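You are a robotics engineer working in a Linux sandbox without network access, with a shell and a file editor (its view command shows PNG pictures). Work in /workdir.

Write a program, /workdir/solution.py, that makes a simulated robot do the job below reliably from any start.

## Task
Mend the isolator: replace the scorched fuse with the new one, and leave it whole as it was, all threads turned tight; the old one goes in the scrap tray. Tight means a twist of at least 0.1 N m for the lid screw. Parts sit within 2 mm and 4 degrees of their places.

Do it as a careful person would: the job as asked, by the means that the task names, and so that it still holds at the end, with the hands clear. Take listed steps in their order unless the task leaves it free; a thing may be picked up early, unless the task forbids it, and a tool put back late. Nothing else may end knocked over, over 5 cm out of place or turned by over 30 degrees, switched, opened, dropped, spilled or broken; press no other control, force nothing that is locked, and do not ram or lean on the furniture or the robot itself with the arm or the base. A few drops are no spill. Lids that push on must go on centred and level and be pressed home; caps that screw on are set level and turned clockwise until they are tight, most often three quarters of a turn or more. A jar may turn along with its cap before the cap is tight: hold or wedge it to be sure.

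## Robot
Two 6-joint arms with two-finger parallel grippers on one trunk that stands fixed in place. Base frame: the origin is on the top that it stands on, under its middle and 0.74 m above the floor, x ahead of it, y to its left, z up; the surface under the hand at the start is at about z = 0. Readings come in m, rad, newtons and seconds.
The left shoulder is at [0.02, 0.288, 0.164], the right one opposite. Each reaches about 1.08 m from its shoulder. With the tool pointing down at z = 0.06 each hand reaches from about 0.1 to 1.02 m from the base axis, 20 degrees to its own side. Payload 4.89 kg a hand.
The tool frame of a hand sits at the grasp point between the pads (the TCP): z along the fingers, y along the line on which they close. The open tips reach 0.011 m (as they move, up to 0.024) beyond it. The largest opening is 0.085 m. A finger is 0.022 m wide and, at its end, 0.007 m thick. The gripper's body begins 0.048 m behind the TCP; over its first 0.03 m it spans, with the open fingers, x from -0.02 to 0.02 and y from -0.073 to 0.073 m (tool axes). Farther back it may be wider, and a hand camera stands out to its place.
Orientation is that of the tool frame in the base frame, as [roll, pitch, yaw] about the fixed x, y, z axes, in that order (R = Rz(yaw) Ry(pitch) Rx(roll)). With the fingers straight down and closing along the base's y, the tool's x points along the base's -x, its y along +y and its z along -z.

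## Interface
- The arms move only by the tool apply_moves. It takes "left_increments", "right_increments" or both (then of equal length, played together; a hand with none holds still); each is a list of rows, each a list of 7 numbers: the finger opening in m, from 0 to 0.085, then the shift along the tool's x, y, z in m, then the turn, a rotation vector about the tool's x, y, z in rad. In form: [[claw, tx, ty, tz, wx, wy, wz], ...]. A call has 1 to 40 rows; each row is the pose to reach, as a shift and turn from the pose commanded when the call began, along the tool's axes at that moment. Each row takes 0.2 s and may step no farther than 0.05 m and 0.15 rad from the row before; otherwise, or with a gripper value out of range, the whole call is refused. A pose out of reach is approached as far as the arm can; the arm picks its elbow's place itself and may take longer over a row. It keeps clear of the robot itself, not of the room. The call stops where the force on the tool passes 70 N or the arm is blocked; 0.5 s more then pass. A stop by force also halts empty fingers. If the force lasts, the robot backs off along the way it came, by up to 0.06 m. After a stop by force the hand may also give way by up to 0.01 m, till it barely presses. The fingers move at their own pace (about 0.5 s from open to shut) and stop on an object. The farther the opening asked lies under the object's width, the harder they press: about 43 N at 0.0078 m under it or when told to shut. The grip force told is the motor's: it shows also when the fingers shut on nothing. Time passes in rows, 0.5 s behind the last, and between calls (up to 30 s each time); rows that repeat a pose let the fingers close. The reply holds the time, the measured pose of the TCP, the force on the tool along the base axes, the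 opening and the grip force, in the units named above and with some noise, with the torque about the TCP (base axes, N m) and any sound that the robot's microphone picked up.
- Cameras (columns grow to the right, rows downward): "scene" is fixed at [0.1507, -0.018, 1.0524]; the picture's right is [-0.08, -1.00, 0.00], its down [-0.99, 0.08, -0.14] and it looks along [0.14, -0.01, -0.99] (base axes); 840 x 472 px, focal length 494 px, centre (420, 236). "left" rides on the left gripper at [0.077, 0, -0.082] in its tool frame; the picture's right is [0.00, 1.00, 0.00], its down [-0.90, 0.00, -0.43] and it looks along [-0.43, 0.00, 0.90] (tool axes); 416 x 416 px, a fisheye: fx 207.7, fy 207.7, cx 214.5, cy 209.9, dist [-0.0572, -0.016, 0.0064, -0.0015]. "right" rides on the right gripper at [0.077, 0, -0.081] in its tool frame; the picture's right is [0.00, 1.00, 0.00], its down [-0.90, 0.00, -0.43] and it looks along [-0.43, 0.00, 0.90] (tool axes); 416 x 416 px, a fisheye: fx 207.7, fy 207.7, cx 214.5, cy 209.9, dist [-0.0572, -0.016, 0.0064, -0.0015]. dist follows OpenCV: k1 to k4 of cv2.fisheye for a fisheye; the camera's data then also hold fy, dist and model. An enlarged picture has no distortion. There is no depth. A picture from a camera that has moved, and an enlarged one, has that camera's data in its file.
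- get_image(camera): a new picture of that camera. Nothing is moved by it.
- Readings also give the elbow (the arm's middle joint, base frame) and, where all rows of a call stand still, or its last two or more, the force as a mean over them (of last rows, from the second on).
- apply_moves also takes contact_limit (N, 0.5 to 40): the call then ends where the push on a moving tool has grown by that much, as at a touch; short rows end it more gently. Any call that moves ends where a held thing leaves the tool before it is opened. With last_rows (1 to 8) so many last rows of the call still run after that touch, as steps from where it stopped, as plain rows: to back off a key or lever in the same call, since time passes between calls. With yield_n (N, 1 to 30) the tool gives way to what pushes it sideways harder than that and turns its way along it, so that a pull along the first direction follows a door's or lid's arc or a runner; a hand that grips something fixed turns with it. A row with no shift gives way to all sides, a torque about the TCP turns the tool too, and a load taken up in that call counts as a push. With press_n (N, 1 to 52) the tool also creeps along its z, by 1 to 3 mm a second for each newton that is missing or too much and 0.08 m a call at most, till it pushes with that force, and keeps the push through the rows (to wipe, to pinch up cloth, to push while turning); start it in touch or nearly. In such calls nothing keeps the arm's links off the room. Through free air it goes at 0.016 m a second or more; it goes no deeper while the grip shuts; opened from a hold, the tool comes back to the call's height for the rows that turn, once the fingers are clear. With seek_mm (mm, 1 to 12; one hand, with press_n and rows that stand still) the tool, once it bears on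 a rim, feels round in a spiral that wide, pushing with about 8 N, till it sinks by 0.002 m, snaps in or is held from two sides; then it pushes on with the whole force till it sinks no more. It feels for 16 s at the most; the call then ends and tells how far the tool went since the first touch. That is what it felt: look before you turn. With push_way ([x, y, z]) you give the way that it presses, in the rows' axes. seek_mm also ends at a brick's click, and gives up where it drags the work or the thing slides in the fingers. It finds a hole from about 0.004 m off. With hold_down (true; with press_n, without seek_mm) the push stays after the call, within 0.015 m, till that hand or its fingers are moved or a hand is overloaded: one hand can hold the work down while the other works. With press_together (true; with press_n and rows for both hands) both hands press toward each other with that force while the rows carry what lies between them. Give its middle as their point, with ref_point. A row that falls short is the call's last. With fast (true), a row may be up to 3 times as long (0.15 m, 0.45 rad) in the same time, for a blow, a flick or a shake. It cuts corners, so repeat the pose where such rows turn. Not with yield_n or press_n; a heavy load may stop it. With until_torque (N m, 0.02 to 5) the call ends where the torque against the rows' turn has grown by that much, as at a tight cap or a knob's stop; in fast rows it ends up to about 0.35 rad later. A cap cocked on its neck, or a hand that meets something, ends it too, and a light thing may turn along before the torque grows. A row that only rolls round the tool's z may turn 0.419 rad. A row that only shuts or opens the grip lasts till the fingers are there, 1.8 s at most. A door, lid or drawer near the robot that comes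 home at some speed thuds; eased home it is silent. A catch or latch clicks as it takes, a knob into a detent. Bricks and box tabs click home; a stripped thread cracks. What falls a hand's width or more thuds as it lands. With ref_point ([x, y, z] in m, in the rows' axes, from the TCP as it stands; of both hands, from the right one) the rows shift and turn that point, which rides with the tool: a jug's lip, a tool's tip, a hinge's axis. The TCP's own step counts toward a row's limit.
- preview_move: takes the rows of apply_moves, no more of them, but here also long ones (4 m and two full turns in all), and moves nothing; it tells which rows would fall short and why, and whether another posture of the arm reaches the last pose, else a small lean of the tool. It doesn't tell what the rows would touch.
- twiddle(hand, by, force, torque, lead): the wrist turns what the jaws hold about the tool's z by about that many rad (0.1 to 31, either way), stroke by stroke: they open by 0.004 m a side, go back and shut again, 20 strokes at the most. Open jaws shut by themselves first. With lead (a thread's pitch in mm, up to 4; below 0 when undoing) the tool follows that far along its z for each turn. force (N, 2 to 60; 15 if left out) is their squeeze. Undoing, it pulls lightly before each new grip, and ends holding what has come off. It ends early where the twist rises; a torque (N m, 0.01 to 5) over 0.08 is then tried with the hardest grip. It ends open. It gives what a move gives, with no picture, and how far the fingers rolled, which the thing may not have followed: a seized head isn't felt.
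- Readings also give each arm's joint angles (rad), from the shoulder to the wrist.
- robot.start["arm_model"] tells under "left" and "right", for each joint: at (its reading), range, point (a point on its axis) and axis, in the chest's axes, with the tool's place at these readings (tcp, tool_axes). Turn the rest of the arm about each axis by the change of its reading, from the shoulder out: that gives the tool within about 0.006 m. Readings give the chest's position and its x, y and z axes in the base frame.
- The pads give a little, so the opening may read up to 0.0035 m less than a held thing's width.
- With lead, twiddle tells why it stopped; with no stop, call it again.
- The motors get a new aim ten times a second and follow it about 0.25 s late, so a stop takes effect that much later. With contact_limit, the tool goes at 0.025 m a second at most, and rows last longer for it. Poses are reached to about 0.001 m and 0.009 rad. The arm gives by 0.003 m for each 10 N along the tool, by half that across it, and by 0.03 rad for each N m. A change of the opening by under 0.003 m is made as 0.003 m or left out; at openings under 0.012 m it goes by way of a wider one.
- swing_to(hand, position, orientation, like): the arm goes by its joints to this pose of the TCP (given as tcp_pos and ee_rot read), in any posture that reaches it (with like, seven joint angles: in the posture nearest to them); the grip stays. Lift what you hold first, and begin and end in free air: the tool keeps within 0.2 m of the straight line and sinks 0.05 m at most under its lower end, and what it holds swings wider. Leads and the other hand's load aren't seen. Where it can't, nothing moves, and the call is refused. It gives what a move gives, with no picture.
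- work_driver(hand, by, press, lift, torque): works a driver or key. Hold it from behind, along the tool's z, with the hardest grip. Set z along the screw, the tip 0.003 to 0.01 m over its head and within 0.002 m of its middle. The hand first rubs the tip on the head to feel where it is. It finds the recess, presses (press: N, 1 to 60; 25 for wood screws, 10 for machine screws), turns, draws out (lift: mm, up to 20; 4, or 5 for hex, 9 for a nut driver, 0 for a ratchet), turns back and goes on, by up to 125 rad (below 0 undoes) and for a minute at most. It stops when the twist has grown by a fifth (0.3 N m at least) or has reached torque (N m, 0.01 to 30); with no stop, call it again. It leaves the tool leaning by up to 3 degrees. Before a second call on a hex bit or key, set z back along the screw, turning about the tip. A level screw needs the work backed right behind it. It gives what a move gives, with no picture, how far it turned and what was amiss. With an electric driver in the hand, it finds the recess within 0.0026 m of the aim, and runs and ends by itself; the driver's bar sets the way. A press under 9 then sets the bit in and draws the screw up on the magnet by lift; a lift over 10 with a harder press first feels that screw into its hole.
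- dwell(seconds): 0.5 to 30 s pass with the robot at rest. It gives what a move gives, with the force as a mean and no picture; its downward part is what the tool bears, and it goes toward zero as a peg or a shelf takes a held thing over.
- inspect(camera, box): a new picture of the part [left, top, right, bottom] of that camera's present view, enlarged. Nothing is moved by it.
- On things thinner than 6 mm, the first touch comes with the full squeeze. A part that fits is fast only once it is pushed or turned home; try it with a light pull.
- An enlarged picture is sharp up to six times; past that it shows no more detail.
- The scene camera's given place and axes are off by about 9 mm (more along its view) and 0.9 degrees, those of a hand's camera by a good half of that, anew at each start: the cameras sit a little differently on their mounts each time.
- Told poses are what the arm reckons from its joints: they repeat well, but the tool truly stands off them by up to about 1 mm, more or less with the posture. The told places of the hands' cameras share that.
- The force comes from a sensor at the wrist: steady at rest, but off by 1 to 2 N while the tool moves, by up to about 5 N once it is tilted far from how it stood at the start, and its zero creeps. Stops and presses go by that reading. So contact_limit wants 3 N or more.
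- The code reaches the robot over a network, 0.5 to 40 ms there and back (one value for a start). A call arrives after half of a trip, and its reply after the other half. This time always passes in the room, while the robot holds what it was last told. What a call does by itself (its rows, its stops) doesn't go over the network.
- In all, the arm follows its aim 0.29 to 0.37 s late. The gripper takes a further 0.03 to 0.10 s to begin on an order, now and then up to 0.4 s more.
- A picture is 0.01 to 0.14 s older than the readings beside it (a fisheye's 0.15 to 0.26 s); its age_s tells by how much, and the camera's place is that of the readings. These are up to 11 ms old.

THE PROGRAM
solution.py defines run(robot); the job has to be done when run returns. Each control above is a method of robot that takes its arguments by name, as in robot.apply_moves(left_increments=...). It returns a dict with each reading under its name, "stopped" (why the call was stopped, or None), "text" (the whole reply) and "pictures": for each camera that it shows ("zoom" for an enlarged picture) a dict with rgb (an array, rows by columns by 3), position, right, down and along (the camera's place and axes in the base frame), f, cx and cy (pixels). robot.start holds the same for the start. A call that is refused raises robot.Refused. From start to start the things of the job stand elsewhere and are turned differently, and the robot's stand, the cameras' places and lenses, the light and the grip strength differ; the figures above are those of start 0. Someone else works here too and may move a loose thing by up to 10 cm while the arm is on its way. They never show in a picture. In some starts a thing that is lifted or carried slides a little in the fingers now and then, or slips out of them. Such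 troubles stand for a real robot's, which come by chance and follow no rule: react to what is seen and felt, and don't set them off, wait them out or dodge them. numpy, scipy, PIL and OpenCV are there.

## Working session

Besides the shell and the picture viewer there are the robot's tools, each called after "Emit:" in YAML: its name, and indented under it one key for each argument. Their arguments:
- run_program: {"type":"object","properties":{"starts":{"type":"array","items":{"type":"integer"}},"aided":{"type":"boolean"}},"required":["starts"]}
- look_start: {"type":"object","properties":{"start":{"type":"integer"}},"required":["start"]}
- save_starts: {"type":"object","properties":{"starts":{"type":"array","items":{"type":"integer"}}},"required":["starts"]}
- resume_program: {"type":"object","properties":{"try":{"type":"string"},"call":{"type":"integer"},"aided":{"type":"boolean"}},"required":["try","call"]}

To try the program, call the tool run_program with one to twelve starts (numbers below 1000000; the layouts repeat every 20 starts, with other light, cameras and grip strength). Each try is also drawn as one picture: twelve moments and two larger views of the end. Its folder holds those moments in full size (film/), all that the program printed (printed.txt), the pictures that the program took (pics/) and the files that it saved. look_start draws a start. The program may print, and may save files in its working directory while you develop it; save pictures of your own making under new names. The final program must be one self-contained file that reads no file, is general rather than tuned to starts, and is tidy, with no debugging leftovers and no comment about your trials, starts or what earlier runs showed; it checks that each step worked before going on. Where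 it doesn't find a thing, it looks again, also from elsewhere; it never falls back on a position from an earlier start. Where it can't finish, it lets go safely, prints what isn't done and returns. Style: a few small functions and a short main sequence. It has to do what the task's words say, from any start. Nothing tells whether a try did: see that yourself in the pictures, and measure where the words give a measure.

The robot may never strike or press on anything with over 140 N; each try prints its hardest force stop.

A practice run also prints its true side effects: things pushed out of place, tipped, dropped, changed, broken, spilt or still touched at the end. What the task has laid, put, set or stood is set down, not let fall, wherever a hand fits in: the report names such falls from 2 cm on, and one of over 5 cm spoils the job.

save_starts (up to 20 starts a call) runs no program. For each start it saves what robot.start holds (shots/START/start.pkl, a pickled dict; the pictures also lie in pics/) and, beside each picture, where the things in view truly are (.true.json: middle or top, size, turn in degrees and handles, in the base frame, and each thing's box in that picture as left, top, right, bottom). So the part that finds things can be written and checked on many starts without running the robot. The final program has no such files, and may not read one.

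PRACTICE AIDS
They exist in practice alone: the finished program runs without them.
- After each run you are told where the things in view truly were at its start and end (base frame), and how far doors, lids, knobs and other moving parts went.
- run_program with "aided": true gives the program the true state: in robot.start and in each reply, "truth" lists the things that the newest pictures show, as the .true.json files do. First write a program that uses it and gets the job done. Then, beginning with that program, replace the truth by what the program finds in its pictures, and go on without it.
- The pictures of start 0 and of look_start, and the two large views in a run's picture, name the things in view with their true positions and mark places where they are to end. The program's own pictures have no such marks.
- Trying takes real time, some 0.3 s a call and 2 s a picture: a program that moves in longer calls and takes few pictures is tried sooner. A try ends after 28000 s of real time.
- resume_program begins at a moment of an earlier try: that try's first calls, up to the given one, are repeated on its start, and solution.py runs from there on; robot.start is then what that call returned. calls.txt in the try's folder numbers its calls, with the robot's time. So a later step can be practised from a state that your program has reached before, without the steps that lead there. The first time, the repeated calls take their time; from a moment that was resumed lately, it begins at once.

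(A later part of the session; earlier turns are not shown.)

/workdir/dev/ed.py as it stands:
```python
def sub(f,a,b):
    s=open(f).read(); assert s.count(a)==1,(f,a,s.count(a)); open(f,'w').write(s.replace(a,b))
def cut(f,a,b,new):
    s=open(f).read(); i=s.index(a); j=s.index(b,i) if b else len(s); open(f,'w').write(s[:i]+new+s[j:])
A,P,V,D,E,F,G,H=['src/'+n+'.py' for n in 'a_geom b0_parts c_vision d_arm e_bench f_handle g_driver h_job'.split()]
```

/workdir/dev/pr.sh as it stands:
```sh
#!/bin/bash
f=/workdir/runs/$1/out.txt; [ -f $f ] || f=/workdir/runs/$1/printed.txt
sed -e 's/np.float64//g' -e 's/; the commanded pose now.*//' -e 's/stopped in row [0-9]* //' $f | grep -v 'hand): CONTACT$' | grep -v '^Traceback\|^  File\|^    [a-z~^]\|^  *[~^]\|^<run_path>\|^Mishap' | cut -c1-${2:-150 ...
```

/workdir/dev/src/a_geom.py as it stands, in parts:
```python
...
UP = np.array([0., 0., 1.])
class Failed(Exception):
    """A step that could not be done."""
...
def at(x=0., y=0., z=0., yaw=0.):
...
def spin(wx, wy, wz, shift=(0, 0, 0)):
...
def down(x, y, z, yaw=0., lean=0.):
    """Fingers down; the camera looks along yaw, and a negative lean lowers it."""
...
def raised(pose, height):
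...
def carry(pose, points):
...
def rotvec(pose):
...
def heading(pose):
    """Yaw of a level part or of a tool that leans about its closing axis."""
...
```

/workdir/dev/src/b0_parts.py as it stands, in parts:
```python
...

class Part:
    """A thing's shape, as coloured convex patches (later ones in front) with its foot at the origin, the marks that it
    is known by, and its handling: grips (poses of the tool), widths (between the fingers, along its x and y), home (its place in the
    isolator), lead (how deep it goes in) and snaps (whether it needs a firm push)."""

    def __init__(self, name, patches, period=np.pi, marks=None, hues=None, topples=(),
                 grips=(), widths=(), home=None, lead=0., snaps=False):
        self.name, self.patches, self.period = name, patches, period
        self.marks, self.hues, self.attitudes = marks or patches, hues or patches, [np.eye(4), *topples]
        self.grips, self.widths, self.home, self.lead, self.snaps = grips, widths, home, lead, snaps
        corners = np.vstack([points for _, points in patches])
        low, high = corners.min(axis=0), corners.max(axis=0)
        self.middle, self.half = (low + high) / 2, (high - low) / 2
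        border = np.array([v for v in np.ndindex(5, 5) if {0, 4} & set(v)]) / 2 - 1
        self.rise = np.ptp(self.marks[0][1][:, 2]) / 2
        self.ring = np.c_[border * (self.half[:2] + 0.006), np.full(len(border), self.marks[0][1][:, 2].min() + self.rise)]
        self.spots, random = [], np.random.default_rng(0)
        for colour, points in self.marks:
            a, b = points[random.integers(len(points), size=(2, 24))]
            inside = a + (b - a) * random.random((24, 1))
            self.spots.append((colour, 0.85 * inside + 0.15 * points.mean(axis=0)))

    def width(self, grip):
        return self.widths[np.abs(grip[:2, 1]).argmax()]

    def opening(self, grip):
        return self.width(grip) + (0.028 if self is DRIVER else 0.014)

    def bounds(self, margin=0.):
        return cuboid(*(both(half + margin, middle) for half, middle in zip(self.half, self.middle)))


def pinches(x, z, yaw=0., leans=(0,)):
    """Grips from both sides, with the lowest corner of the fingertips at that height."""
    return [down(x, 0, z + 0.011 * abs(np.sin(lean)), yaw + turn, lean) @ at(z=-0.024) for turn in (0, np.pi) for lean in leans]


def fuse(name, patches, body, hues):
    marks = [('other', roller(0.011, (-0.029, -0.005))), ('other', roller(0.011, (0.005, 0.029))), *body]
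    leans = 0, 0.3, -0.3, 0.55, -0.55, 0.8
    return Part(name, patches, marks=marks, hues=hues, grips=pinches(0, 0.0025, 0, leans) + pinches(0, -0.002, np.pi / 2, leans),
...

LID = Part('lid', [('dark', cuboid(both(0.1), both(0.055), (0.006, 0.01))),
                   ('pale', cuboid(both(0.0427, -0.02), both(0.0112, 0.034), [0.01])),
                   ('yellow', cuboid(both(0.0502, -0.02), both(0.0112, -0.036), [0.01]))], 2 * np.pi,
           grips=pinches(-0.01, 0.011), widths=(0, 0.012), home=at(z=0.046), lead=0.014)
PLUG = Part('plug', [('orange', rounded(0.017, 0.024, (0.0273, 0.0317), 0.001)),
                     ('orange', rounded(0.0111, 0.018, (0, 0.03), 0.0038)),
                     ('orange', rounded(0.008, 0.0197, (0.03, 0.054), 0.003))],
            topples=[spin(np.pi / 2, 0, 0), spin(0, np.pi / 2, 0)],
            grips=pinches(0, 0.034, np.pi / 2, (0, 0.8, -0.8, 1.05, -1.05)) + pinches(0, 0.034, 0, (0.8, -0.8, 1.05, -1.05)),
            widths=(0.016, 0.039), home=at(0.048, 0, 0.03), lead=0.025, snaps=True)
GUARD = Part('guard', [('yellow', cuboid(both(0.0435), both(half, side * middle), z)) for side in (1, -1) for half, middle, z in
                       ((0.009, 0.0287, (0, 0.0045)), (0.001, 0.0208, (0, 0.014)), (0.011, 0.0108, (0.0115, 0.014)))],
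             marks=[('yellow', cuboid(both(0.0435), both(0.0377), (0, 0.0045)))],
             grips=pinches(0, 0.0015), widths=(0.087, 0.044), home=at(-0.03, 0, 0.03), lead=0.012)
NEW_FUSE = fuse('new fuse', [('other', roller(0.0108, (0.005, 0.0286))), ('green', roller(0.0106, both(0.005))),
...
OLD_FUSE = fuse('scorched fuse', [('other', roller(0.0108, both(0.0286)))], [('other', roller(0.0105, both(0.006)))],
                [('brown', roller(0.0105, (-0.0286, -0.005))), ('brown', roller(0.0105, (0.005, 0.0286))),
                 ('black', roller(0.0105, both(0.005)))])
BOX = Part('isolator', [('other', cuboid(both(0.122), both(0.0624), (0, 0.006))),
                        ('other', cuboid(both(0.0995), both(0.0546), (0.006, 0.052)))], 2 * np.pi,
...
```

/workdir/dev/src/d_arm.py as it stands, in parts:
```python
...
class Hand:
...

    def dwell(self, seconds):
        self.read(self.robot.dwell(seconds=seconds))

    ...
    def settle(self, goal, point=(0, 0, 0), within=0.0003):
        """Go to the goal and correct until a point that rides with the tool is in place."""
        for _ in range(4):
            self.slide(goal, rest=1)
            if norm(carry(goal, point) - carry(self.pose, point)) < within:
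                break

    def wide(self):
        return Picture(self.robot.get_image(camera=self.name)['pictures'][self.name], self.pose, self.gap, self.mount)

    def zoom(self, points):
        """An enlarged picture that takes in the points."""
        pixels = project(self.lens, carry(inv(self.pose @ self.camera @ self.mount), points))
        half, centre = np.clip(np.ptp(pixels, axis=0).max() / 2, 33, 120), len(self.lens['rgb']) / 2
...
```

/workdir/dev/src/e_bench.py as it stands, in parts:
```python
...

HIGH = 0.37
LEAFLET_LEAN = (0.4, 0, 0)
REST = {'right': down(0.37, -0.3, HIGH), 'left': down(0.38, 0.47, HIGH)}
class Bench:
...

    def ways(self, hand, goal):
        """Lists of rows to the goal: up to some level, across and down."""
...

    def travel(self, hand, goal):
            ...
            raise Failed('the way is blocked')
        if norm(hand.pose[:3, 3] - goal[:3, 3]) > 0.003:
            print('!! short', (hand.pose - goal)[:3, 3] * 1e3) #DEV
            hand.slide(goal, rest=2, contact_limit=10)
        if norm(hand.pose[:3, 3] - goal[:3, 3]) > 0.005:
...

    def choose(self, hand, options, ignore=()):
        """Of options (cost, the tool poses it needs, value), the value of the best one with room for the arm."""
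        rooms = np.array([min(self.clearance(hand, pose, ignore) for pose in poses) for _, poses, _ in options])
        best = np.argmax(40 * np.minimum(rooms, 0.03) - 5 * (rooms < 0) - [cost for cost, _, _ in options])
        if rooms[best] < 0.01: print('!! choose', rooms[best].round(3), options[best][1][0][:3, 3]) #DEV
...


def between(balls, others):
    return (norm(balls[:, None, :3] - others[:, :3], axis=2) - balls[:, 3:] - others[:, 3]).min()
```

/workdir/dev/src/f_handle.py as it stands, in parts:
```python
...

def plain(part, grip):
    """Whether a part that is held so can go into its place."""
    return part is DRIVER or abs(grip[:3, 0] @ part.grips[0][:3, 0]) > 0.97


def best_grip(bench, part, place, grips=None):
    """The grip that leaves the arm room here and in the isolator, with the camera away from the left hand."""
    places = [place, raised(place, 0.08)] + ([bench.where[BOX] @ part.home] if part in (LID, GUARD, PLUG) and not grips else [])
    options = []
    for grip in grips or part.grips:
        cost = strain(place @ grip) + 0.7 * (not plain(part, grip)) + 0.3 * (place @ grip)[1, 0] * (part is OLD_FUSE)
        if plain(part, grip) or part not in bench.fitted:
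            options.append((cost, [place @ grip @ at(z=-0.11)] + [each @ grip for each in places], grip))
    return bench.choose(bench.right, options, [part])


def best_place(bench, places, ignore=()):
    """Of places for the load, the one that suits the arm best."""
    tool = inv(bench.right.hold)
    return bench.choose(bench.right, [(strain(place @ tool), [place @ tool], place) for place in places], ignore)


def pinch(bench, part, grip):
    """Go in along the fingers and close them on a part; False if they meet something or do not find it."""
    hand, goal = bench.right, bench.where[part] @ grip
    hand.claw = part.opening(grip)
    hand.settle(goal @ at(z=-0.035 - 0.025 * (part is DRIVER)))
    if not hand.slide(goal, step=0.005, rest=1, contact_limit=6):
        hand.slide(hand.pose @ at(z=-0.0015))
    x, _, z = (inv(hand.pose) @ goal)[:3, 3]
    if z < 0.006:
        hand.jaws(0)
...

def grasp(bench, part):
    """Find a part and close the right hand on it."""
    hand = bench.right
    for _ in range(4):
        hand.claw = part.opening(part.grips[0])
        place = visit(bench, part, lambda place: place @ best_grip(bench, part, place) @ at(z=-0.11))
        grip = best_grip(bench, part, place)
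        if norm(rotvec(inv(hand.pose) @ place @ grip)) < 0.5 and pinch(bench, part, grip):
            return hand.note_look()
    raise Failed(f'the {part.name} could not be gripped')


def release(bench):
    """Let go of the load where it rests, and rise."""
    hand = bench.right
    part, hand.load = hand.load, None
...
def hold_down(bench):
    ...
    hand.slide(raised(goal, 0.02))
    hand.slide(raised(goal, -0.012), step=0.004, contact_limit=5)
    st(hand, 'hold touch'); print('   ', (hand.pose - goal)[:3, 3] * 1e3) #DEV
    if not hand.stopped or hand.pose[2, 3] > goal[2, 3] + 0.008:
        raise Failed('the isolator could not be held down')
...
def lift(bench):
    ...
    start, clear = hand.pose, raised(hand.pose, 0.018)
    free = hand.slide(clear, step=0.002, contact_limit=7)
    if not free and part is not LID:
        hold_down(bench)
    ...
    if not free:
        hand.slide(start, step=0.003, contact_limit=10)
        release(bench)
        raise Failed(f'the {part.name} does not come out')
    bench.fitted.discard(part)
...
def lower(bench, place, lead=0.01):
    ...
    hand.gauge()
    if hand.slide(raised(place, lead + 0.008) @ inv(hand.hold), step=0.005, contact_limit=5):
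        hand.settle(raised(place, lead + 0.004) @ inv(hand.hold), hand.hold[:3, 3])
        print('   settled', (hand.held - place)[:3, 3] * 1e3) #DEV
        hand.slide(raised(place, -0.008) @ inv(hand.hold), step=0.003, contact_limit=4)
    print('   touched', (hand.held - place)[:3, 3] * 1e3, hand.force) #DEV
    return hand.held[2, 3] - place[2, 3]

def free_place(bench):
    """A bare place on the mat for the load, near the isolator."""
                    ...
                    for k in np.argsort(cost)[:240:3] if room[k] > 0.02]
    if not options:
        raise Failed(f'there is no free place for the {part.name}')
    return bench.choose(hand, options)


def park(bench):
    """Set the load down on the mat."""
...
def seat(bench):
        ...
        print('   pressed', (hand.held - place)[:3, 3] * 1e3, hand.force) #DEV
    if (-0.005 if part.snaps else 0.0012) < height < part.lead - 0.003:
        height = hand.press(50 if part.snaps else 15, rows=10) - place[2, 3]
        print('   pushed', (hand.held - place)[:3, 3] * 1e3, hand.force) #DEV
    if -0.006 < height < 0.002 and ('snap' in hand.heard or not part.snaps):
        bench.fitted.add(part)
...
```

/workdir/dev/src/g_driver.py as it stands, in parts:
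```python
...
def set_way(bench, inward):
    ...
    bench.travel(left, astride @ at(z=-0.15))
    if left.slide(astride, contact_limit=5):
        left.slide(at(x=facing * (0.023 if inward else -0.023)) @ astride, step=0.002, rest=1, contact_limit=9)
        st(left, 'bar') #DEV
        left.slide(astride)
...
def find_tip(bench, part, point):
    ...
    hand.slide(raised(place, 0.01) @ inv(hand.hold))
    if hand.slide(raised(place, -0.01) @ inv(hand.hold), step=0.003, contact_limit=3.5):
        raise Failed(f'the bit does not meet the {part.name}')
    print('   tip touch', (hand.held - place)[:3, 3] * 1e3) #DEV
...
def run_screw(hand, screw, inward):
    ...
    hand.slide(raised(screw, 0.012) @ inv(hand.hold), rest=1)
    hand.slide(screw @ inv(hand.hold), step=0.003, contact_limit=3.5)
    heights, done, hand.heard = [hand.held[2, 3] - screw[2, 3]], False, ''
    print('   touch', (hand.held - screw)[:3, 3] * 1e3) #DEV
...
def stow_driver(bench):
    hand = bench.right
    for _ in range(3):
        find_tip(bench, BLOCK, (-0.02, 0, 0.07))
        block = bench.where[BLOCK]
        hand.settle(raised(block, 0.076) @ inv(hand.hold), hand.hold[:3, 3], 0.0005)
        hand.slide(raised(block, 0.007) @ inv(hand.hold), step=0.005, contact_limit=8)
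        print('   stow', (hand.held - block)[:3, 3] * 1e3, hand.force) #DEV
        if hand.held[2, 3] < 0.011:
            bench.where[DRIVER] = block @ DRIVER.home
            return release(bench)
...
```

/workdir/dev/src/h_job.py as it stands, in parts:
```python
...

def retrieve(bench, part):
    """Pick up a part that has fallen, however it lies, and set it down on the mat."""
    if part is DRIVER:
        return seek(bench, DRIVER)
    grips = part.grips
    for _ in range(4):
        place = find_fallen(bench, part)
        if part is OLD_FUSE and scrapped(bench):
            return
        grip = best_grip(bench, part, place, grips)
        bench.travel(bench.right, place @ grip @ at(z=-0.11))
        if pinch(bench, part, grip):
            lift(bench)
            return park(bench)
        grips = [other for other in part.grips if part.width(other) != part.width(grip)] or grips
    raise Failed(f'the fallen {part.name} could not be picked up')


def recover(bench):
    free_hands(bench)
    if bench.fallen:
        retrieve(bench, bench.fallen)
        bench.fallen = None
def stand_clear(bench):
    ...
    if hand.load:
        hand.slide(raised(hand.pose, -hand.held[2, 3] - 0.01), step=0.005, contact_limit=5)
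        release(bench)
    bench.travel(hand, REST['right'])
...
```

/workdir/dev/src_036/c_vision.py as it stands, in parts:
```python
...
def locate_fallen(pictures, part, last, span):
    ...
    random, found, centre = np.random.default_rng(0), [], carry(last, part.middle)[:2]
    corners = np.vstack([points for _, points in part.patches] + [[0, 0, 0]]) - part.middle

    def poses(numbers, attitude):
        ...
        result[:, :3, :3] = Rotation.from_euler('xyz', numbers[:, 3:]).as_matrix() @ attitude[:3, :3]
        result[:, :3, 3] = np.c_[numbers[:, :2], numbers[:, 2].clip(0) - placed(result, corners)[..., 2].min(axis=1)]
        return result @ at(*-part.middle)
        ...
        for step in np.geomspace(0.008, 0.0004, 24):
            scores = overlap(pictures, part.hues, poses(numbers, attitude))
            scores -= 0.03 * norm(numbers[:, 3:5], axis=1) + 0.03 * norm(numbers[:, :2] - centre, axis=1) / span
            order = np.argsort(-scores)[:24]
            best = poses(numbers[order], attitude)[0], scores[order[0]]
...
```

```bash
cd /workdir/dev; for s in 4 12 14; do echo "#### $s"; ./pr.sh 037_start$s 170 | grep -n '!!\|^==\|fallen\|Not done' | tail -22; done; cat util.py
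```

```text
#### 4
1:== find the things 0 0
8:== pull the plug 25 47
15:!! DROP plug carry 2 0.0082
16:!! mishap 52 95 something slipped out of the fingers
17:   fallen plug 0.04 0.87 [ 0.2977 -0.2718  0.0119] [-140.6655   78.3506]
19:   fallen plug 0.04 0.88 [ 0.2984 -0.2713  0.0122] [-140.8864   80.213 ]
21:!! choose -0.04 [ 0.2873 -0.4298  0.032 ]
22:!! mishap 68 130 there is no room for the arm
23:   fallen plug 0.04 0.88 [ 0.2982 -0.2713  0.0119] [-139.3972   77.8096]
25:!! choose -0.033 [ 0.291  -0.4285  0.0419]
26:!! mishap 76 152 there is no room for the arm
27:   fallen plug 0.04 0.88 [ 0.2981 -0.2712  0.0116] [-139.8937   78.069 ]
29:!! choose -0.035 [ 0.2899 -0.4289  0.0384]
30:!! mishap 84 173 there is no room for the arm
31:   fallen plug 0.04 0.88 [ 0.2981 -0.2714  0.0116] [-140.2253   78.0417]
33:!! choose -0.035 [ 0.289  -0.4289  0.0389]
34:!! mishap 92 195 there is no room for the arm
35:Not done: pull the plug; undo the screws and take the lid off; take the guard off; put the scorched fuse in the scrap tray; press the new fuse in; put the guard back; put
36:== end 94 204
#### 12
103:   fallen new fuse 0.04 0.92 [ 0.4273 -0.0183  0.158 ] [104.2762   0.3864]
105:   fallen new fuse 0.04 0.91 [ 0.3587 -0.0849  0.086 ] [-149.7721    0.3052]
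107:   fallen new fuse 0.04 0.92 [ 0.4212 -0.1522  0.1719] [-50.093    0.5447]
109:   fallen new fuse 0.04 0.92 [ 0.3988 -0.0636  0.1718] [-77.2625   0.4982]
111:!! mishap 291 555 the fallen new fuse is not to be made out
112:   fallen new fuse 0.04 0.9 [ 0.481  -0.0303  0.0702] [29.4206 15.0639]
114:   fallen new fuse 0.04 0.92 [ 0.3945 -0.0641  0.164 ] [26.2948  0.2652]
116:!! tight 0.004 [ 0.3945 -0.0641  0.22  ]
117:   fallen new fuse 0.04 0.92 [ 0.4508 -0.1376  0.1528] [-52.7402   0.2468]
119:   fallen new fuse 0.04 0.92 [ 0.396  -0.0636  0.1623] [125.6161   0.9379]
121:   fallen new fuse 0.04 0.9 [ 0.4777 -0.0329  0.0715] [34.1022  1.3553]
123:!! mishap 327 655 the fallen new fuse is not to be made out
124:   fallen new fuse 0.04 0.92 [ 0.3947 -0.0741  0.1652] [25.985   0.1541]
126:!! tight 0.005 [ 0.3947 -0.0741  0.22  ]
127:   fallen new fuse 0.04 0.92 [ 0.4483 -0.1497  0.1423] [126.2198   1.0899]
129:!! tight 0.004 [ 0.4483 -0.1497  0.17  ]
130:   fallen new fuse 0.04 0.92 [ 0.4273 -0.0595  0.1587] [100.7334   0.8144]
132:   fallen new fuse 0.04 0.92 [ 0.3459 -0.1044  0.1397] [27.2077  0.3412]
134:   fallen new fuse 0.04 0.93 [ 0.4133 -0.0784  0.1141] [26.5011  0.7629]
136:!! mishap 363 756 the fallen new fuse is not to be made out
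137:Not done: press the new fuse in; put the guard back; put the lid back; tighten the lid screws; press the plug home
138:== end 365 764
#### 14
74:!! choose -0.059 [ 0.6642 -0.3591  0.1443]
75:!! mishap 178 310 there is no room for the arm
76:!! tight 0.005 [ 0.6635 -0.3666  0.27  ]
77:!! tight -0.013 [ 0.6635 -0.3666  0.27  ]
78:!! tight -0.007 [ 0.6635 -0.3666  0.27  ]
79:   fallen guard 0.04 0.93 [ 0.6632 -0.3662  0.0094] [120.8001   1.0997]
81:!! choose -0.056 [ 0.6637 -0.3637  0.1448]
82:!! mishap 188 335 there is no room for the arm
83:!! tight 0.004 [ 0.6632 -0.3662  0.27  ]
84:!! tight -0.013 [ 0.6632 -0.3662  0.27  ]
85:!! tight -0.008 [ 0.6632 -0.3662  0.27  ]
86:   fallen guard 0.04 0.93 [ 0.6631 -0.3661  0.0069] [120.9949   1.6   ]
88:!! choose -0.058 [ 0.6625 -0.3623  0.1423]
89:!! mishap 198 361 there is no room for the arm
90:!! tight 0.004 [ 0.6631 -0.3661  0.27  ]
91:!! tight -0.013 [ 0.6631 -0.3661  0.27  ]
92:!! tight -0.008 [ 0.6631 -0.3661  0.27  ]
93:   fallen guard 0.04 0.93 [ 0.6632 -0.3661  0.0096] [120.843   0.653]
95:!! choose -0.055 [ 0.6633 -0.3646  0.1451]
96:!! mishap 208 386 there is no room for the arm
97:Not done: take the guard off; put the scorched fuse in the scrap tray; press the new fuse in; put the guard back; put the lid back; tighten the lid screws; press the plug
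98:== end 211 396
import glob,pickle,sys
src=''.join(open(f).read() for f in sorted(glob.glob('/workdir/dev/src/*.py')))
src='\n'.join(l for l in src.split('\n') if '#DEV' not in l)
exec(compile(src,'core','exec'))
PARTS={p.name:p for p in list(globals().values()) if isinstance(p,Part)}
np.set_printoptions(precision=4, suppress=True, linewidth=200)
def load(run):
    L=pickle.load(open(glob.glob(f'/workdir/runs/{run}/log.pkl')[0],'rb'))
    for e in L:
        if 'pic' in e: e['pic']['rgb']=cv2.imdecode(np.frombuffer(e['pic']['rgb'],np.uint8),1)
    return L
def truths(L):
    T={}
    for e in L:
        for t in e.get('truth') or []: T[t['name']]=t
    return T
def tpose(t,z=0): return at(*t['centre'][:2],z,np.radians(t['yaw']))
def ortho(pic,pose,z,hx,hy,res=0.00025,grid=0.01):
    xs,ys=np.arange(-hx,hx,res),np.arange(hy,-hy,-res); X,Y=np.meshgrid(xs,ys)
    u=pic.project(carry(pose,np.dstack([X,Y,np.full_like(X,z)]))).astype(np.float32)
    im=cv2.remap(pic.data['rgb'],u,None,cv2.INTER_LINEAR)
    if grid:
        for g in np.arange(-0.3,0.3,grid):
            c=(255,0,255) if abs(g/0.05-round(g/0.05))<1e-3 else (0,255,255)
            for h in np.arange(-0.3,0.3,grid):
                cv2.circle(im,(int(round((g+hx)/res)),int(round((hy-h)/res))),2 if abs(h)<1e-6 else 1,c,-1)
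    return im
def show(ims,cols=4,out='/tmp/a.png'):
    h=max(i.shape[0] for i in ims); w=max(i.shape[1] for i in ims); rows=-(-len(ims)//cols)
    W=np.zeros((rows*h,cols*w,3),np.uint8)
    for k,i in enumerate(ims): W[k//cols*h:k//cols*h+i.shape[0],k%cols*w:k%cols*w+i.shape[1]]=i
    cv2.imwrite(out,W[...,::-1])
def PIC(e,mount=np.eye(4)): return Picture(e['pic'],e['pose'],e['gap'],mount)
def draw(pic,patches,pose,k=2,reach=2.5):
    im=cv2.resize(pic.data['rgb'],None,fx=k,fy=k,interpolation=cv2.INTER_CUBIC)
    m=cv2.resize(pic.clear,None,fx=k,fy=k)<0.5; im[m]=im[m]*0.7+np.array([0,0,70])
    if pose is None: return im
    rim,n,g=edges(pic,patches,pose,reach)
    if not len(rim): return im
    err=misfit(pic,pose,rim,n,g); tol=max(1.2,0.0006*pic.pixels_per_metre(pose[:3,3]))
    for u,e in zip(pic.project(carry(pose,rim)),err):
        cv2.circle(im,tuple(int(round(((v+.5)*k-.5)*8)) for v in u),10,(0,255,0) if abs(e)<tol else (255,0,255),-1,cv2.LINE_AA,3)
    return im
def label(im,t): cv2.putText(im,t,(4,14),cv2.FONT_HERSHEY_SIMPLEX,0.5,(255,255,0),1,cv2.LINE_AA); return im
def wire(p,patches,pose,size=500):
    im=cv2.resize(p.data['rgb'],(size,size),interpolation=cv2.INTER_CUBIC); k=size/p.rgb.shape[0]
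    for c,pts in patches:
        h=cv2.convexHull((((p.project(carry(pose,pts))+.5)*k-.5)*8).astype(np.int32)); cv2.polylines(im,[h],True,(255,0,255),1,cv2.LINE_AA,3)
    return im
def dimfit(make,n0,views,steps,rounds=((8,3),(5,3),(3,3),(2.5,3))):
    """make(n)->patches; views: list of (pic, n->pose). Gauss-Newton on support distances."""
    n=np.array(n0,float); steps=np.array(steps,float)
    for reach,its in rounds:
        M=[]
        for p,pl in views:
            pa=make(n); ms=[]
            hull=[p.project(carry(pl(n),q)) for _,q in pa]
            rim,nr,g=edges(p,pa,pl(n),reach); ok=np.isfinite(g); rim,nr,g=rim[ok],nr[ok],g[ok]
            u=p.project(carry(pl(n),rim)); d=np.array([np.abs((h@nr.T).max(0)-(u*nr).sum(1))+ 99*np.array([abs(cv2.pointPolygonTest(cv2.convexHull(h.astype(np.float32)),(float(a),float(b)),True))>1.5 for a,b in u]) for h in hull])
            idx=d.argmin(0); M.append((u,nr,g,idx))
        def sd(h,u):
            H=cv2.convexHull(h.astype(np.float32))[:,0].astype(float); e=np.roll(H,-1,0)-H; N=e[:,::-1]*[1,-1]/(norm(e,axis=1,keepdims=True)+1e-9)
            return ((u[:,None]-H)*N).sum(-1).max(1)
        def err(v):
            out=[]; pa=make(v)
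            for (p,pl),(u,nr,g,idx) in zip(views,M):
                e=u+nr*(g-(u*nr).sum(1))[:,None]; r=np.zeros(len(u))
                for k,(_,q) in enumerate(pa):
                    if (idx==k).any(): r[idx==k]=sd(p.project(carry(pl(v),q)),e[idx==k])
                out.append(r/(1+(r/(reach/3))**2)**.5)
            return np.r_[np.concatenate(out),(v-n0)/steps*0.1]
        for _ in range(its):
            e0=err(n); J=np.array([(err(n+np.eye(len(n))[i]*steps[i]*0.2)-err(n-np.eye(len(n))[i]*steps[i]*0.2))/0.4 for i in range(len(n))]).T
            n=n-steps*np.linalg.lstsq(J,e0,rcond=None)[0]
    print('median',np.median(np.abs(err(n))),len(e0)); return n
```

```bash
cd /workdir/dev; ./pr.sh 037_start1 220 | sed -n '83,96p;115,194p'; ./pr.sh 037_start17 200 | sed -n '67,80p'
```

```text
== press the new fuse in 221 376
!! choose 0.01 [ 0.2127 -0.1157  0.145 ]
   sight isolator [ 0.2434 -0.0964] [0.04 0.9  0.86]
   sight new fuse [0.1968 1.1502] [0.58 0.83 0.92]
grasp        [231 t391] r p[ 0.4503 -0.2313  0.0264] F[-0.3 -0.2  0.6] M[ 0.01 -0.07  0.  ] gap 0.0216
   bias new fuse [ 0.1385 -0.2497 -0.3608] 0.79
   gauge new fuse [0.26 0.24 0.09] [ 0.7 -0.8 -0.1] [10.4 -3.5  6.8]
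   settled [-0.2907 -0.6332 15.9999]
   touched [-0.0906  0.6662  7.6999] [ 1.1  0.5 -2.8]
   pressed [0.5048 0.9251 6.7   ] [-1.7  1.   7.7]
!! HIT 244 press the new fuse in
   [244 t411] heard: snap | (right hand): the force on the tool passed its limit at 70 N (the readings are from after the stop)
   pushed [ 1.3198  1.3023 -2.3994] [-0.1  0.2  1.2]
== put the guard back 246 414
== tighten the lid screws 294 483
   sight screwdriver [0.1849 1.9762] [-0.42  0.8   0.97]
   [302 t498] right hand out of reach, approached as far as the arm can: row 12 (row 12: the arm would meet the robot's body; short by 0.003 m and 0.0 rad)
!! pinch screwdriver 0.008 0.0706
   sight screwdriver [-0.1738 -0.8686] [0.09 0.74 0.97]
grasp        [311 t510] r p[ 0.2251 -0.4606  0.1994] F[ 0.9 -0.2  1.4] M[ 0.04  0.08 -0.06] gap 0.0421
   bias screwdriver [-0.2692  0.2257  1.9753] 0.94
   gauge screwdriver [0.79 0.45 0.45] [ 1.5 -2.6  0.1] [ 1.4 -2.5  0.1]
   [322 t539] heard: click
bar          [322 t539] l p[ 0.3228 -0.095   0.2342] F[-2.6 -3.1 -1.2] M[ 0.1  -0.23  0.41] gap 0.0853
   sight lid [-0.0685  1.4509] [0.13 0.36 0.73]
   gauge screwdriver [0.94 0.94 0.93] [ 0.5 -0.2  0. ] [-2.8  2.5 -1.3]
   tip touch [-0.4423 -0.871   0.5722]
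   tip [ 1.1207  0.4785 -0.0001] 0.78
   sight lid [ 0.0252 -0.0566] [-0.07  0.34  0.7 ]
   touch [0.033  0.9592 6.6973]
   run [0.1642 0.0544 4.991 ] [-0.8 -0.9  6.6] [-0.04 -0.14  0.01]
   run [0.3642 0.1544 3.891 ] [-0.6 -0.5  3.9] [-0.01 -0.18  0.  ]
   run [0.5642 0.2544 2.891 ] [-0.8 -0.6  5. ] [-0.06 -0.13  0.01]
   run [0.7116 0.1734 1.995 ] [-1.2 -1.   8.4] [-0.2   0.08  0.03]
   [342 t564] heard: click
   run [0.9827 0.272  0.9943] [-0.6 -0.7  6.4] [-0.02 -0.15  0.48]
   sight lid [-0.7391 -0.069 ] [-0.17  0.86  0.88]
   gauge screwdriver [0.53 0.47 0.48] [ 1.6 -3.4  0.2] [ 2.4 -3.8  0.5]
   tip touch [-0.303   0.2664 -0.0083]
   tip [ 0.0138 -0.6745 -0.0002] 0.78
   sight lid [0.311  0.1528] [-0.    0.88  0.9 ]
   touch [ 0.1923 -0.3516  5.9015]
   run [ 0.3401 -0.4325  5.104 ] [-0.7 -0.2  4.7] [ 0.02 -0.16  0.  ]
   run [ 0.2246 -0.2484  3.9003] [-0.5 -0.4  6. ] [-0.04 -0.07  0.02]
   run [-0.1965 -0.2445  3.0021] [ 0.4 -0.1  5.3] [ 0.   -0.05  0.03]
   run [ 0.6923 -0.2516  1.0015] [-0.4  0.2  5.3] [ 0.06 -0.16  0.02]
   [359 t582] heard: click
   run [0.9812 0.206  0.8134] [-0.9 -1.3  5.9] [ 0.01 -0.13  0.52]
   sight tool block [-0.2502 -0.1677] [0.15 0.84 0.96]
   gauge screwdriver [0.89 0.89 0.84] [ 0.8 -2.3 -0. ] [-1.  -1.5 -0.8]
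   tip touch [ 1.0833  0.8865 -0.1031]
   tip [ 1.2394 -0.029   0.007 ] 0.78
   sight tool block [0.0314 0.0256] [-0.02  0.8   0.96]
   [374 t600] right hand out of reach, approached as far as the arm can: row 1 (row 1: the arm would meet the robot's body; short by 0.005 m and 0.0 rad)
   stow [ 0.2994 -0.7647 76.1135] [ 0.9  0.5 -2.7]
   sight tool block [ 0.1084 -0.194 ] [0.04 0.84 0.96]
   gauge screwdriver [0.94 0.94 0.94] [ 0.4 -1.6  0. ] [ 0.8 -2.4  0.1]
   tip touch [-0.1671 -0.755   0.1181]
   tip [-0.1752 -0.1911  0.0009] 0.78
   sight tool block [-0.1648  0.0858] [-0.04  0.8   0.96]
   [388 t612] right hand out of reach, approached as far as the arm can: row 1 (row 1: the arm would meet the robot's body; short by 0.004 m and 0.0 rad)
   stow [-0.4588 -0.5823 74.6006] [ 1.4  0.3 -2.6]
   sight tool block [0.0689 0.1647] [-0.02  0.84  0.96]
   gauge screwdriver [0.94 0.94 0.93] [ 0.7 -1.1  0.1] [ 1.7 -2.1  0.4]
   tip touch [ 0.4268  0.93   -0.0146]
   tip [0.0714 0.2125 0.0012] 0.73
   sight tool block [-0.0895 -0.0533] [-0.04  0.8   0.96]
   [399 t620] right hand out of reach, approached as far as the arm can: row 2 (row 2: the arm would meet the robot's body; short by 0.004 m and 0.0 rad)
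   stow [-0.5232 -0.1753 70.3144] [ 0.9  0.1 -2.1]
!! mishap 400 622 the screwdriver does not go into its block
   sight tool block [0.0694 0.0632] [0.   0.84 0.96]
   gauge screwdriver [0.92 0.94 0.94] [ 0.6 -0.1  0. ] [ 1.  -2.2 -0. ]
   tip touch [-0.7309  0.4708  0.0106]
   tip [-0.1232 -0.6772  0.0016] 0.78
   sight tool block [-0.3412 -0.254 ] [-0.03  0.8   0.96]
   [414 t634] right hand out of reach, approached as far as the arm can: row 1 (row 1: the arm would meet the robot's body; short by 0.004 m and 0.0 rad)
   stow [ 0.4272  0.8541 74.7949] [ 1.   0.7 -1.9]
   [415 t635] right hand out of reach, approached as far as the arm can: row 1 (row 1: the arm would meet the robot's body; short by 0.005 m and 0.0 rad)
   sight tool block [ 0.6445 -0.0023] [0.11 0.84 0.96]
   gauge screwdriver [0.94 0.94 0.93] [ 0.9 -0.6  0.2] [ 2.3 -1.6  0.8]
   tip touch [ 1.3293 -0.4508  0.0922]
   tip [ 0.2434  0.4681 -0.0001] 0.71
   sight tool block [-0.343  0.099] [-0.09  0.8   0.96]
   [428 t645] right hand out of reach, approached as far as the arm can: row 1 (row 1: the arm would meet the robot's body; short by 0.004 m and 0.0 rad)
   stow [ 0.5528  1.8287 75.8034] [ 0.8  0.5 -2.6]
   [429 t646] right hand out of reach, approached as far as the arm can: row 1 (row 1: the arm would meet the robot's body; short by 0.007 m and 0.0 rad)
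   sight tool block [-0.0093  0.0524] [0.12 0.84 0.96]
   gauge screwdriver [0.45 0.45 0.48] [0.3 0.2 0. ] [-3.7 -0.6 -2.1]
   tip touch [-0.545  -0.6419 -0.1856]
   tip [ 0.2549 -0.5907  0.0023] 0.78
   sight tool block [ 0.2803 -0.0993] [-0.07  0.8   0.95]
   [442 t657] right hand out of reach, approached as far as the arm can: row 2 (row 2: the arm would meet the robot's body; short by 0.003 m and 0.0 rad)
   stow [-0.5099  0.8096 69.0851] [ 0.9 -0.1 -2.3]
!! mishap 443 658 the screwdriver does not go into its block
== put the scorched fuse in the scrap tray 167 278
   sight isolator [-0.1338 -0.3521] [-0.03  0.77  0.88]
grasp        [175 t291] r p[ 0.1885 -0.051   0.0423] F[-1.3 -1.3  0.9] M[0.21 0.03 0.  ] gap 0.0216
   bias scorched fuse [ 0.4698 -2.262   1.2401] 0.04
!! HIT 182 put the scorched fuse in the scrap tray
   [182 t304] (left hand): the force on the tool passed its limit at 80 N (the readings are from after the stop)
hold touch   [182 t304] l p[0.2049 0.0248 0.0754] F[1.7 0.4 3.5] M[ 0.12  0.1  -0.07] gap 0.01
    [0.5145 0.6206 0.5919]
   [184 t308] heard: pop
   sight scrap tray [5.365  2.8641] [-2.97  0.79  0.47]
   gauge scorched fuse [0.12 0.5  0.55] [-0.5 -0.7  0.1] [-4.1  3.9  8.7]
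   settled [-0.3694  0.0128 13.9174]
   touched [0.3417 0.3052 0.4157] [ 0.8 -0.7  0.9]
== press the new fuse in 201 336
```

```bash
cd /workdir/dev; cp -r src src_039; cat > /tmp/e.py <<'EOF'
from ed import *
# parts
cut(P,'class Part:','    def bounds(self',
'''class Part:
    """A thing of the job, with its foot at the origin.

    patches: its shape, as coloured convex bodies, later ones in front
    marks, hues: the colours that it is known by when it stands, and when it has fallen
    topples: other attitudes that it can be in
    grips: poses of the tool; widths: between the fingers, along its x, along its y and from below
    home: its place in the isolator; lead: how deep it goes in; snaps: whether it needs a firm push
    """

    def __init__(self, name, patches, period=np.pi, marks=None, hues=None, topples=(),
                 grips=(), widths=(), home=None, lead=0., snaps=False):
        self.name, self.patches, self.period = name, patches, period
        self.marks, self.hues = marks or patches, hues or patches
        self.grips, self.widths, self.home, self.lead, self.snaps = grips, widths, home, lead, snaps
        self.corners = np.vstack([points for _, points in patches])
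        low, high = self.corners.min(axis=0), self.corners.max(axis=0)
        self.middle, self.half = (low + high) / 2, (high - low) / 2
        self.attitudes = [np.eye(4)] + [self.resting(turn) for turn in topples]
        border = np.array([v for v in np.ndindex(5, 5) if {0, 4} & set(v)]) / 2 - 1
        heights = self.marks[0][1][:, 2]
        self.rise = np.ptp(heights) / 2
        self.ring = np.c_[border * (self.half[:2] + 0.006), np.full(len(border), heights.min() + self.rise)]
        self.spots, random = [], np.random.default_rng(0)
        for colour, points in self.marks:
            a, b = points[random.integers(len(points), size=(2, 24))]
            inside = a + (b - a) * random.random((24, 1))
            self.spots.append((colour, 0.85 * inside + 0.15 * points.mean(axis=0)))

    def resting(self, turn):
        """The turned part on the mat, with its middle over the origin."""
        return at(*-carry(turn, self.middle)[:2], -carry(turn, self.corners)[:, 2].min()) @ turn

    def width(self, grip):
        return self.widths[2 if grip[2, 2] > 0.35 else np.abs(grip[:2, 1]).argmax()]

    def opening(self, grip):
        return min(self.width(grip) + (0.028 if self is DRIVER else 0.014), 0.085)

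''')
sub(P,'''            grips=pinches(0, 0.034, np.pi / 2, (0, 0.8, -0.8, 1.05, -1.05)) + pinches(0, 0.034, 0, (0.8, -0.8, 1.05, -1.05)),
''','''            grips=pinches(0, 0.034, np.pi / 2, (0, *SLANTS)) + pinches(0, 0.034, 0, SLANTS),
''')
sub(P,"LID = Part('lid'","SLANTS = 0.8, -0.8, 1.05, -1.05, 1.45\nLID = Part('lid'")
sub(P,'''             grips=pinches(0, 0.0015), widths=(0.087, 0.044), home''','''             topples=[spin(0, 1.2, 0), spin(0, np.pi, 0)],
             grips=pinches(0, 0.0015) + pinches(0, 0.003, 0, (0.5, -0.5, 0.8))
             + [at(yaw=end) @ spin(0, np.pi, 0) @ down(0.02, 0, -0.003, 0, 1.05) @ at(z=-0.0145) for end in (0, np.pi)],
             widths=(0.087, 0.044, 0.075), home''')
# vision
sub(V,'''    corners = np.vstack([points for _, points in part.patches] + [[0, 0, 0]]) - part.middle
''','''    corners = np.vstack([part.corners, [0, 0, 0]]) - part.middle
''')
sub(V,'''numbers[:, 2].clip(0) - placed''','''numbers[:, 2] - placed''')
sub(V,'''            scores = overlap(pictures, part.hues, poses(numbers, attitude))
            scores -= 0.03 * norm(numbers[:, 3:5], axis=1) + 0.03 * norm(numbers[:, :2] - centre, axis=1) / span
''','''            numbers[:, :3] = numbers[:, :3].clip([*centre - 2 * span, 0], [*centre + 2 * span, 0.07])
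            scores = overlap(pictures, part.hues, poses(numbers, attitude)) - numbers[:, 2]
            scores -= 0.03 * norm(numbers[:, 3:5], axis=1) + 0.03 * norm(numbers[:, :2] - centre, axis=1) / span
''')
# arm
sub(D,'''    def dwell(self, seconds):''','''    def touch(self, goal, force, step=0.002):
        """Go slowly toward the goal; True if something is met on the way."""
        return not self.slide(goal, step, rest=1, contact_limit=force)

    def dwell(self, seconds):''')
# bench
cut(E,'    def ways(self, hand, goal):','        if norm(hand.pose[:3, 3] - goal[:3, 3]) > 0.003:',
'''    def best_way(self, hand, start, goal):
        """The shortest way that leaves room."""
        best = Way(np.inf, -1, [])
        for rows in sorted(ways(hand.side, start, goal), key=len):
            if len(rows) < best.cost:
                rooms = np.array([self.clearance(hand, pose, moving=True) for pose in rows])
                way = Way(len(rows) + (np.maximum(0.025 - rooms, 0) ** 2).sum() / 0.004 ** 2, rooms.min(), rows)
                best = min(best, way, key=lambda way: way.cost)
        return best

    def travel(self, hand, goal):
        """Go to the goal; where no direct way is free, by way of the hand's resting place."""
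        way = self.best_way(hand, hand.pose, goal)
        for like in (hand.pose, goal, REST[hand.name]):
            if way.room < 0:
                via = at(*(REST[hand.name] - like)[:3, 3]) @ like
                there, on = self.best_way(hand, hand.pose, via), self.best_way(hand, via, goal)
                detour = Way(there.cost + on.cost, min(there.room, on.room), there.rows + on.rows)
                way = min(way, detour, key=lambda way: way.cost)
        if way.room < 0.005: print('!! tight', round(way.room, 3), goal[:3, 3]) #DEV
        if way.room < -0.02 or not hand.play(way.rows + [goal]):
            raise Failed('the way is blocked')
''')
sub(E,'''            hand.slide(goal, rest=2, contact_limit=10)''','''            hand.touch(goal, 10)''')
sub(E,'''HIGH = 0.37
''','''Way = namedtuple('Way', 'cost room rows')
HIGH = 0.37
''')
sub(E,'''def between(balls, others):''','''def ways(side, start, goal):
    """Lists of rows to the goal: up to some level, across and down."""
    for level in (0, 0.12, 0.17, 0.23, 0.3, HIGH, 0.45):
        over = [raised(pose, max(0, level - pose[2, 3])) for pose in (start, goal)]
        if all(arm_shape(side, pose) for pose in over) and not 0 < level <= min(start[2, 3], goal[2, 3]):
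            for bulge in (None, 0, 0.06, 0.15):
                yield line(start, over[0]) + sweep(side, *over, bulge) + line(over[1], goal)


def between(balls, others):''')
# handling
cut(F,'def plain(part, grip):','def best_place(',
'''def plain(part, grip):
    """Whether a part that is held so can go into its place."""
    return part is DRIVER or (abs(grip[:3, 0] @ part.grips[0][:3, 0]) > 0.97 and grip[2, 2] < 0)


def from_above(tool):
    return tool[2, 2] < -0.42 and abs(tool[2, 1]) < 0.6


def best_attitude(part, grip):
    """The most upright attitude in which a part that is held so can be set down."""
    attitudes = [attitude @ at(yaw=turn) for attitude in part.attitudes for turn in (0, np.pi)]
    return max(attitudes, key=lambda attitude: from_above(attitude @ grip) * (2 + attitude[2, 2]))


def best_grip(bench, part, place, tried=()):
    """The grip that leaves the arm room here and in the isolator, and is least like those tried in vain."""
    options = []
    for grip in part.grips:
        tool = place @ grip
        poses = [tool @ at(z=-0.11), tool, raised(tool, 0.08)]
        if part in (LID, GUARD, PLUG) and plain(part, grip) and part is not bench.fallen:
            poses.append(bench.where[BOX] @ part.home @ grip)
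        cost = strain(tool) + 0.7 * (not plain(part, grip)) + 3 * (1 - best_attitude(part, grip)[2, 2])
        cost += sum(0.2 * (other is grip) + 0.5 * (part.width(other) == part.width(grip)) for other in tried)
        if from_above(tool) and (plain(part, grip) or part not in bench.fitted):
            options.append((cost + 0.3 * tool[1, 0] * (part is OLD_FUSE), poses, grip))
    return bench.choose(bench.right, options, [part])


''')
sub(F,'''    if not hand.slide(goal, step=0.005, rest=1, contact_limit=6):
''','''    if hand.touch(goal, 6, 0.003):
''')
cut(F,'def grasp(bench, part):','def release(',
'''def grasp(bench, part):
    """Find a part and close the right hand on it."""
    hand, tried = bench.right, []
    for _ in range(4):
        hand.claw = part.opening(part.grips[0])
        place = visit(bench, part, lambda place: place @ best_grip(bench, part, place, tried) @ at(z=-0.11))
        grip = best_grip(bench, part, place, tried)
        if norm(rotvec(inv(hand.pose) @ place @ grip)) < 0.5:
            if pinch(bench, part, grip):
                return hand.note_look()
            tried.append(grip)
    raise Failed(f'the {part.name} could not be gripped')


''')
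sub(F,'''    hand.slide(raised(goal, -0.012), step=0.004, contact_limit=5)
''','''    touched = hand.touch(raised(goal, -0.012), 5)
''')
sub(F,'if not hand.stopped or hand.pose','if not touched or hand.pose')
sub(F,'''    free = hand.slide(clear, step=0.002, contact_limit=7)
''','''    free = not hand.touch(clear, 7)
''')
sub(F,'''        hand.slide(start, step=0.003, contact_limit=10)
        release(bench)
''','''        hand.touch(start, 10)
        if norm((hand.held - bench.where[BOX] @ part.home)[:3, 3]) < 0.005:
            bench.fitted.add(part)
            bench.fallen = None
        release(bench)
''')
sub(F,'''    if hand.slide(raised(place, lead + 0.008) @ inv(hand.hold), step=0.005, contact_limit=5):
''','''    if not hand.touch(raised(place, lead + 0.008) @ inv(hand.hold), 5, 0.003):
''')
sub(F,'''        hand.slide(raised(place, -0.008) @ inv(hand.hold), step=0.003, contact_limit=4)
''','''        hand.touch(raised(place, -0.008) @ inv(hand.hold), 4)
''')
cut(F,'def free_place(bench):','def park(',
'''def bare_ground(bench):
    """For each point of the mat, how far it is from anything but the load."""
    free = bench.free
    for part, place in bench.where.items():
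        if part is not bench.right.load:
            ground = GRID.reshape(-1, 3) + UP * carry(place, part.middle)[2]
            free = np.minimum(free, box_distance(ground, place @ at(*part.middle), part.half).reshape(free.shape))
    return np.float32(free)


def free_place(bench):
    """A bare place on the mat for the load, near the isolator, from where it can be taken again."""
    hand, part, grip = bench.right, bench.right.load, inv(bench.right.hold)
    attitude, free, options = best_attitude(part, grip), bare_ground(bench), []
    footprint = np.array([(x, y, 0) for x in np.linspace(-1, 1, 13) for y in np.linspace(-1, 1, 7)]) * part.half
    onward = [other for other in part.grips if from_above(other) and from_above(attitude @ other)]
    grips = [grip] if plain(part, grip) else [grip, *onward[:1]]
    for turn in (0, 0.6, -0.6, 1.6, -1.6, 3.1):
        turned = at(yaw=heading(hand.pose) - heading(attitude @ grip) + turn) @ attitude
        poses = spread(GRID[36:136:4, 12:228:4].reshape(-1, 3) + turned[:3, 3], [turned])
        room = bench.on_map(free, placed(poses, footprint + part.middle)).min(axis=1)
        cost = 2 * norm(poses[:, :2, 3] - bench.where[BOX][:2, 3], axis=1) - 15 * np.minimum(room, 0.045) + 0.1 * abs(turn)
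        options += [(cost[k], [poses[k] @ grip @ at(z=-back) for grip in grips for back in (0, 0.11)], poses[k])
                    for k in np.argsort(cost)[:240:3] if room[k] > 0.02]
    return bench.choose(hand, options)


''')
sub(E,'''        rooms = np.array([min(self.clearance(hand, pose, ignore) for pose in poses) for _, poses, _ in options])
''','''        if not options:
            raise Failed('there is no room for the arm')
        rooms = np.array([min(self.clearance(hand, pose, ignore) for pose in poses) for _, poses, _ in options])
''')
sub(F,'''    if (-0.005 if part.snaps else 0.0012) < height < part.lead - 0.003:
        height = hand.press(50 if part.snaps else 15, rows=10) - place[2, 3]
        print('   pushed', (hand.held - place)[:3, 3] * 1e3, hand.force) #DEV
''','''    for force in (20, 32, 44, 52) if part.snaps else (15,):
        if (-0.012 if part.snaps else 0.0012) < height < part.lead - 0.003 and 'snap' not in hand.heard:
            height = hand.press(force, rows=8) - place[2, 3]
            print('   pushed', force, (hand.held - place)[:3, 3] * 1e3, hand.force) #DEV
''')
# driver
sub(G,'''    if left.slide(astride, contact_limit=5):
        left.slide(at(x=facing * (0.023 if inward else -0.023)) @ astride, step=0.002, rest=1, contact_limit=9)
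''','''    left.slide(astride @ at(z=-0.06))
    if not left.touch(astride, 5, 0.004):
        left.touch(at(x=facing * (0.023 if inward else -0.023)) @ astride, 9)
''')
sub(G,'''    if hand.slide(raised(place, -0.01) @ inv(hand.hold), step=0.003, contact_limit=3.5):
''','''    if not hand.touch(raised(place, -0.01) @ inv(hand.hold), 3.5):
''')
sub(G,'''    hand.slide(screw @ inv(hand.hold), step=0.003, contact_limit=3.5)
''','''    hand.touch(screw @ inv(hand.hold), 3.5)
''')
sub(G,'''        hand.slide(raised(block, 0.007) @ inv(hand.hold), step=0.005, contact_limit=8)
''','''        hand.touch(raised(block, 0.007) @ inv(hand.hold), 8, 0.0037)
''')
# job
cut(H,'def retrieve(bench, part):','def recover(',
'''def retrieve(bench, part):
    """Pick up a part that has fallen and set it down on the mat, again and again until it is upright."""
    if part is DRIVER:
        return seek(bench, DRIVER)
    tried = []
    for _ in range(6):
        bench.fallen = part
        place = find_fallen(bench, part)
        grip = best_grip(bench, part, place, tried)
        bench.travel(bench.right, place @ grip @ at(z=-0.11))
        if pinch(bench, part, grip):
            lift(bench)
            park(bench)
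            if bench.where[part][2, 2] > 0.99:
                return
        else:
            tried.append(grip)
    if part is not OLD_FUSE or not scrapped(bench):
        raise Failed(f'the fallen {part.name} could not be picked up')


''')
sub(H,'''        hand.slide(raised(hand.pose, -hand.held[2, 3] - 0.01), step=0.005, contact_limit=5)
''','''        hand.touch(raised(hand.pose, -hand.held[2, 3] - 0.01), 5, 0.003)
''')
sub(H,'''    for _ in range(3):
        visit(bench, BOX, lambda box: raised(box @ best_grip(bench, LID, box), 0.14))
        take(bench, part)
        if plain(part, inv(bench.right.hold)) and (seat(bench) or seat(bench)):
            return release(bench)
        park(bench)
    raise Failed(f'the {part.name} does not go home')
''','''    for _ in range(4):
        if part not in bench.fitted:
            visit(bench, BOX, lambda box: raised(box @ best_grip(bench, LID, box), 0.14))
            take(bench, part)
            if plain(part, inv(bench.right.hold)) and (seat(bench) or seat(bench)):
                release(bench)
            else:
                park(bench)
    if part not in bench.fitted:
        raise Failed(f'the {part.name} does not go home')
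''')
EOF
python3 /tmp/e.py && python3 f2.py 037_start12 037_start14 037_start4 037_start11 037_start6 037_start2 037_start18 037_start19 2>&1 | cut -c1-170
```

```text
Traceback (most recent call last):
  File "/tmp/e.py", line 1, in <module>
    from ed import *
ModuleNotFoundError: No module named 'ed'
```

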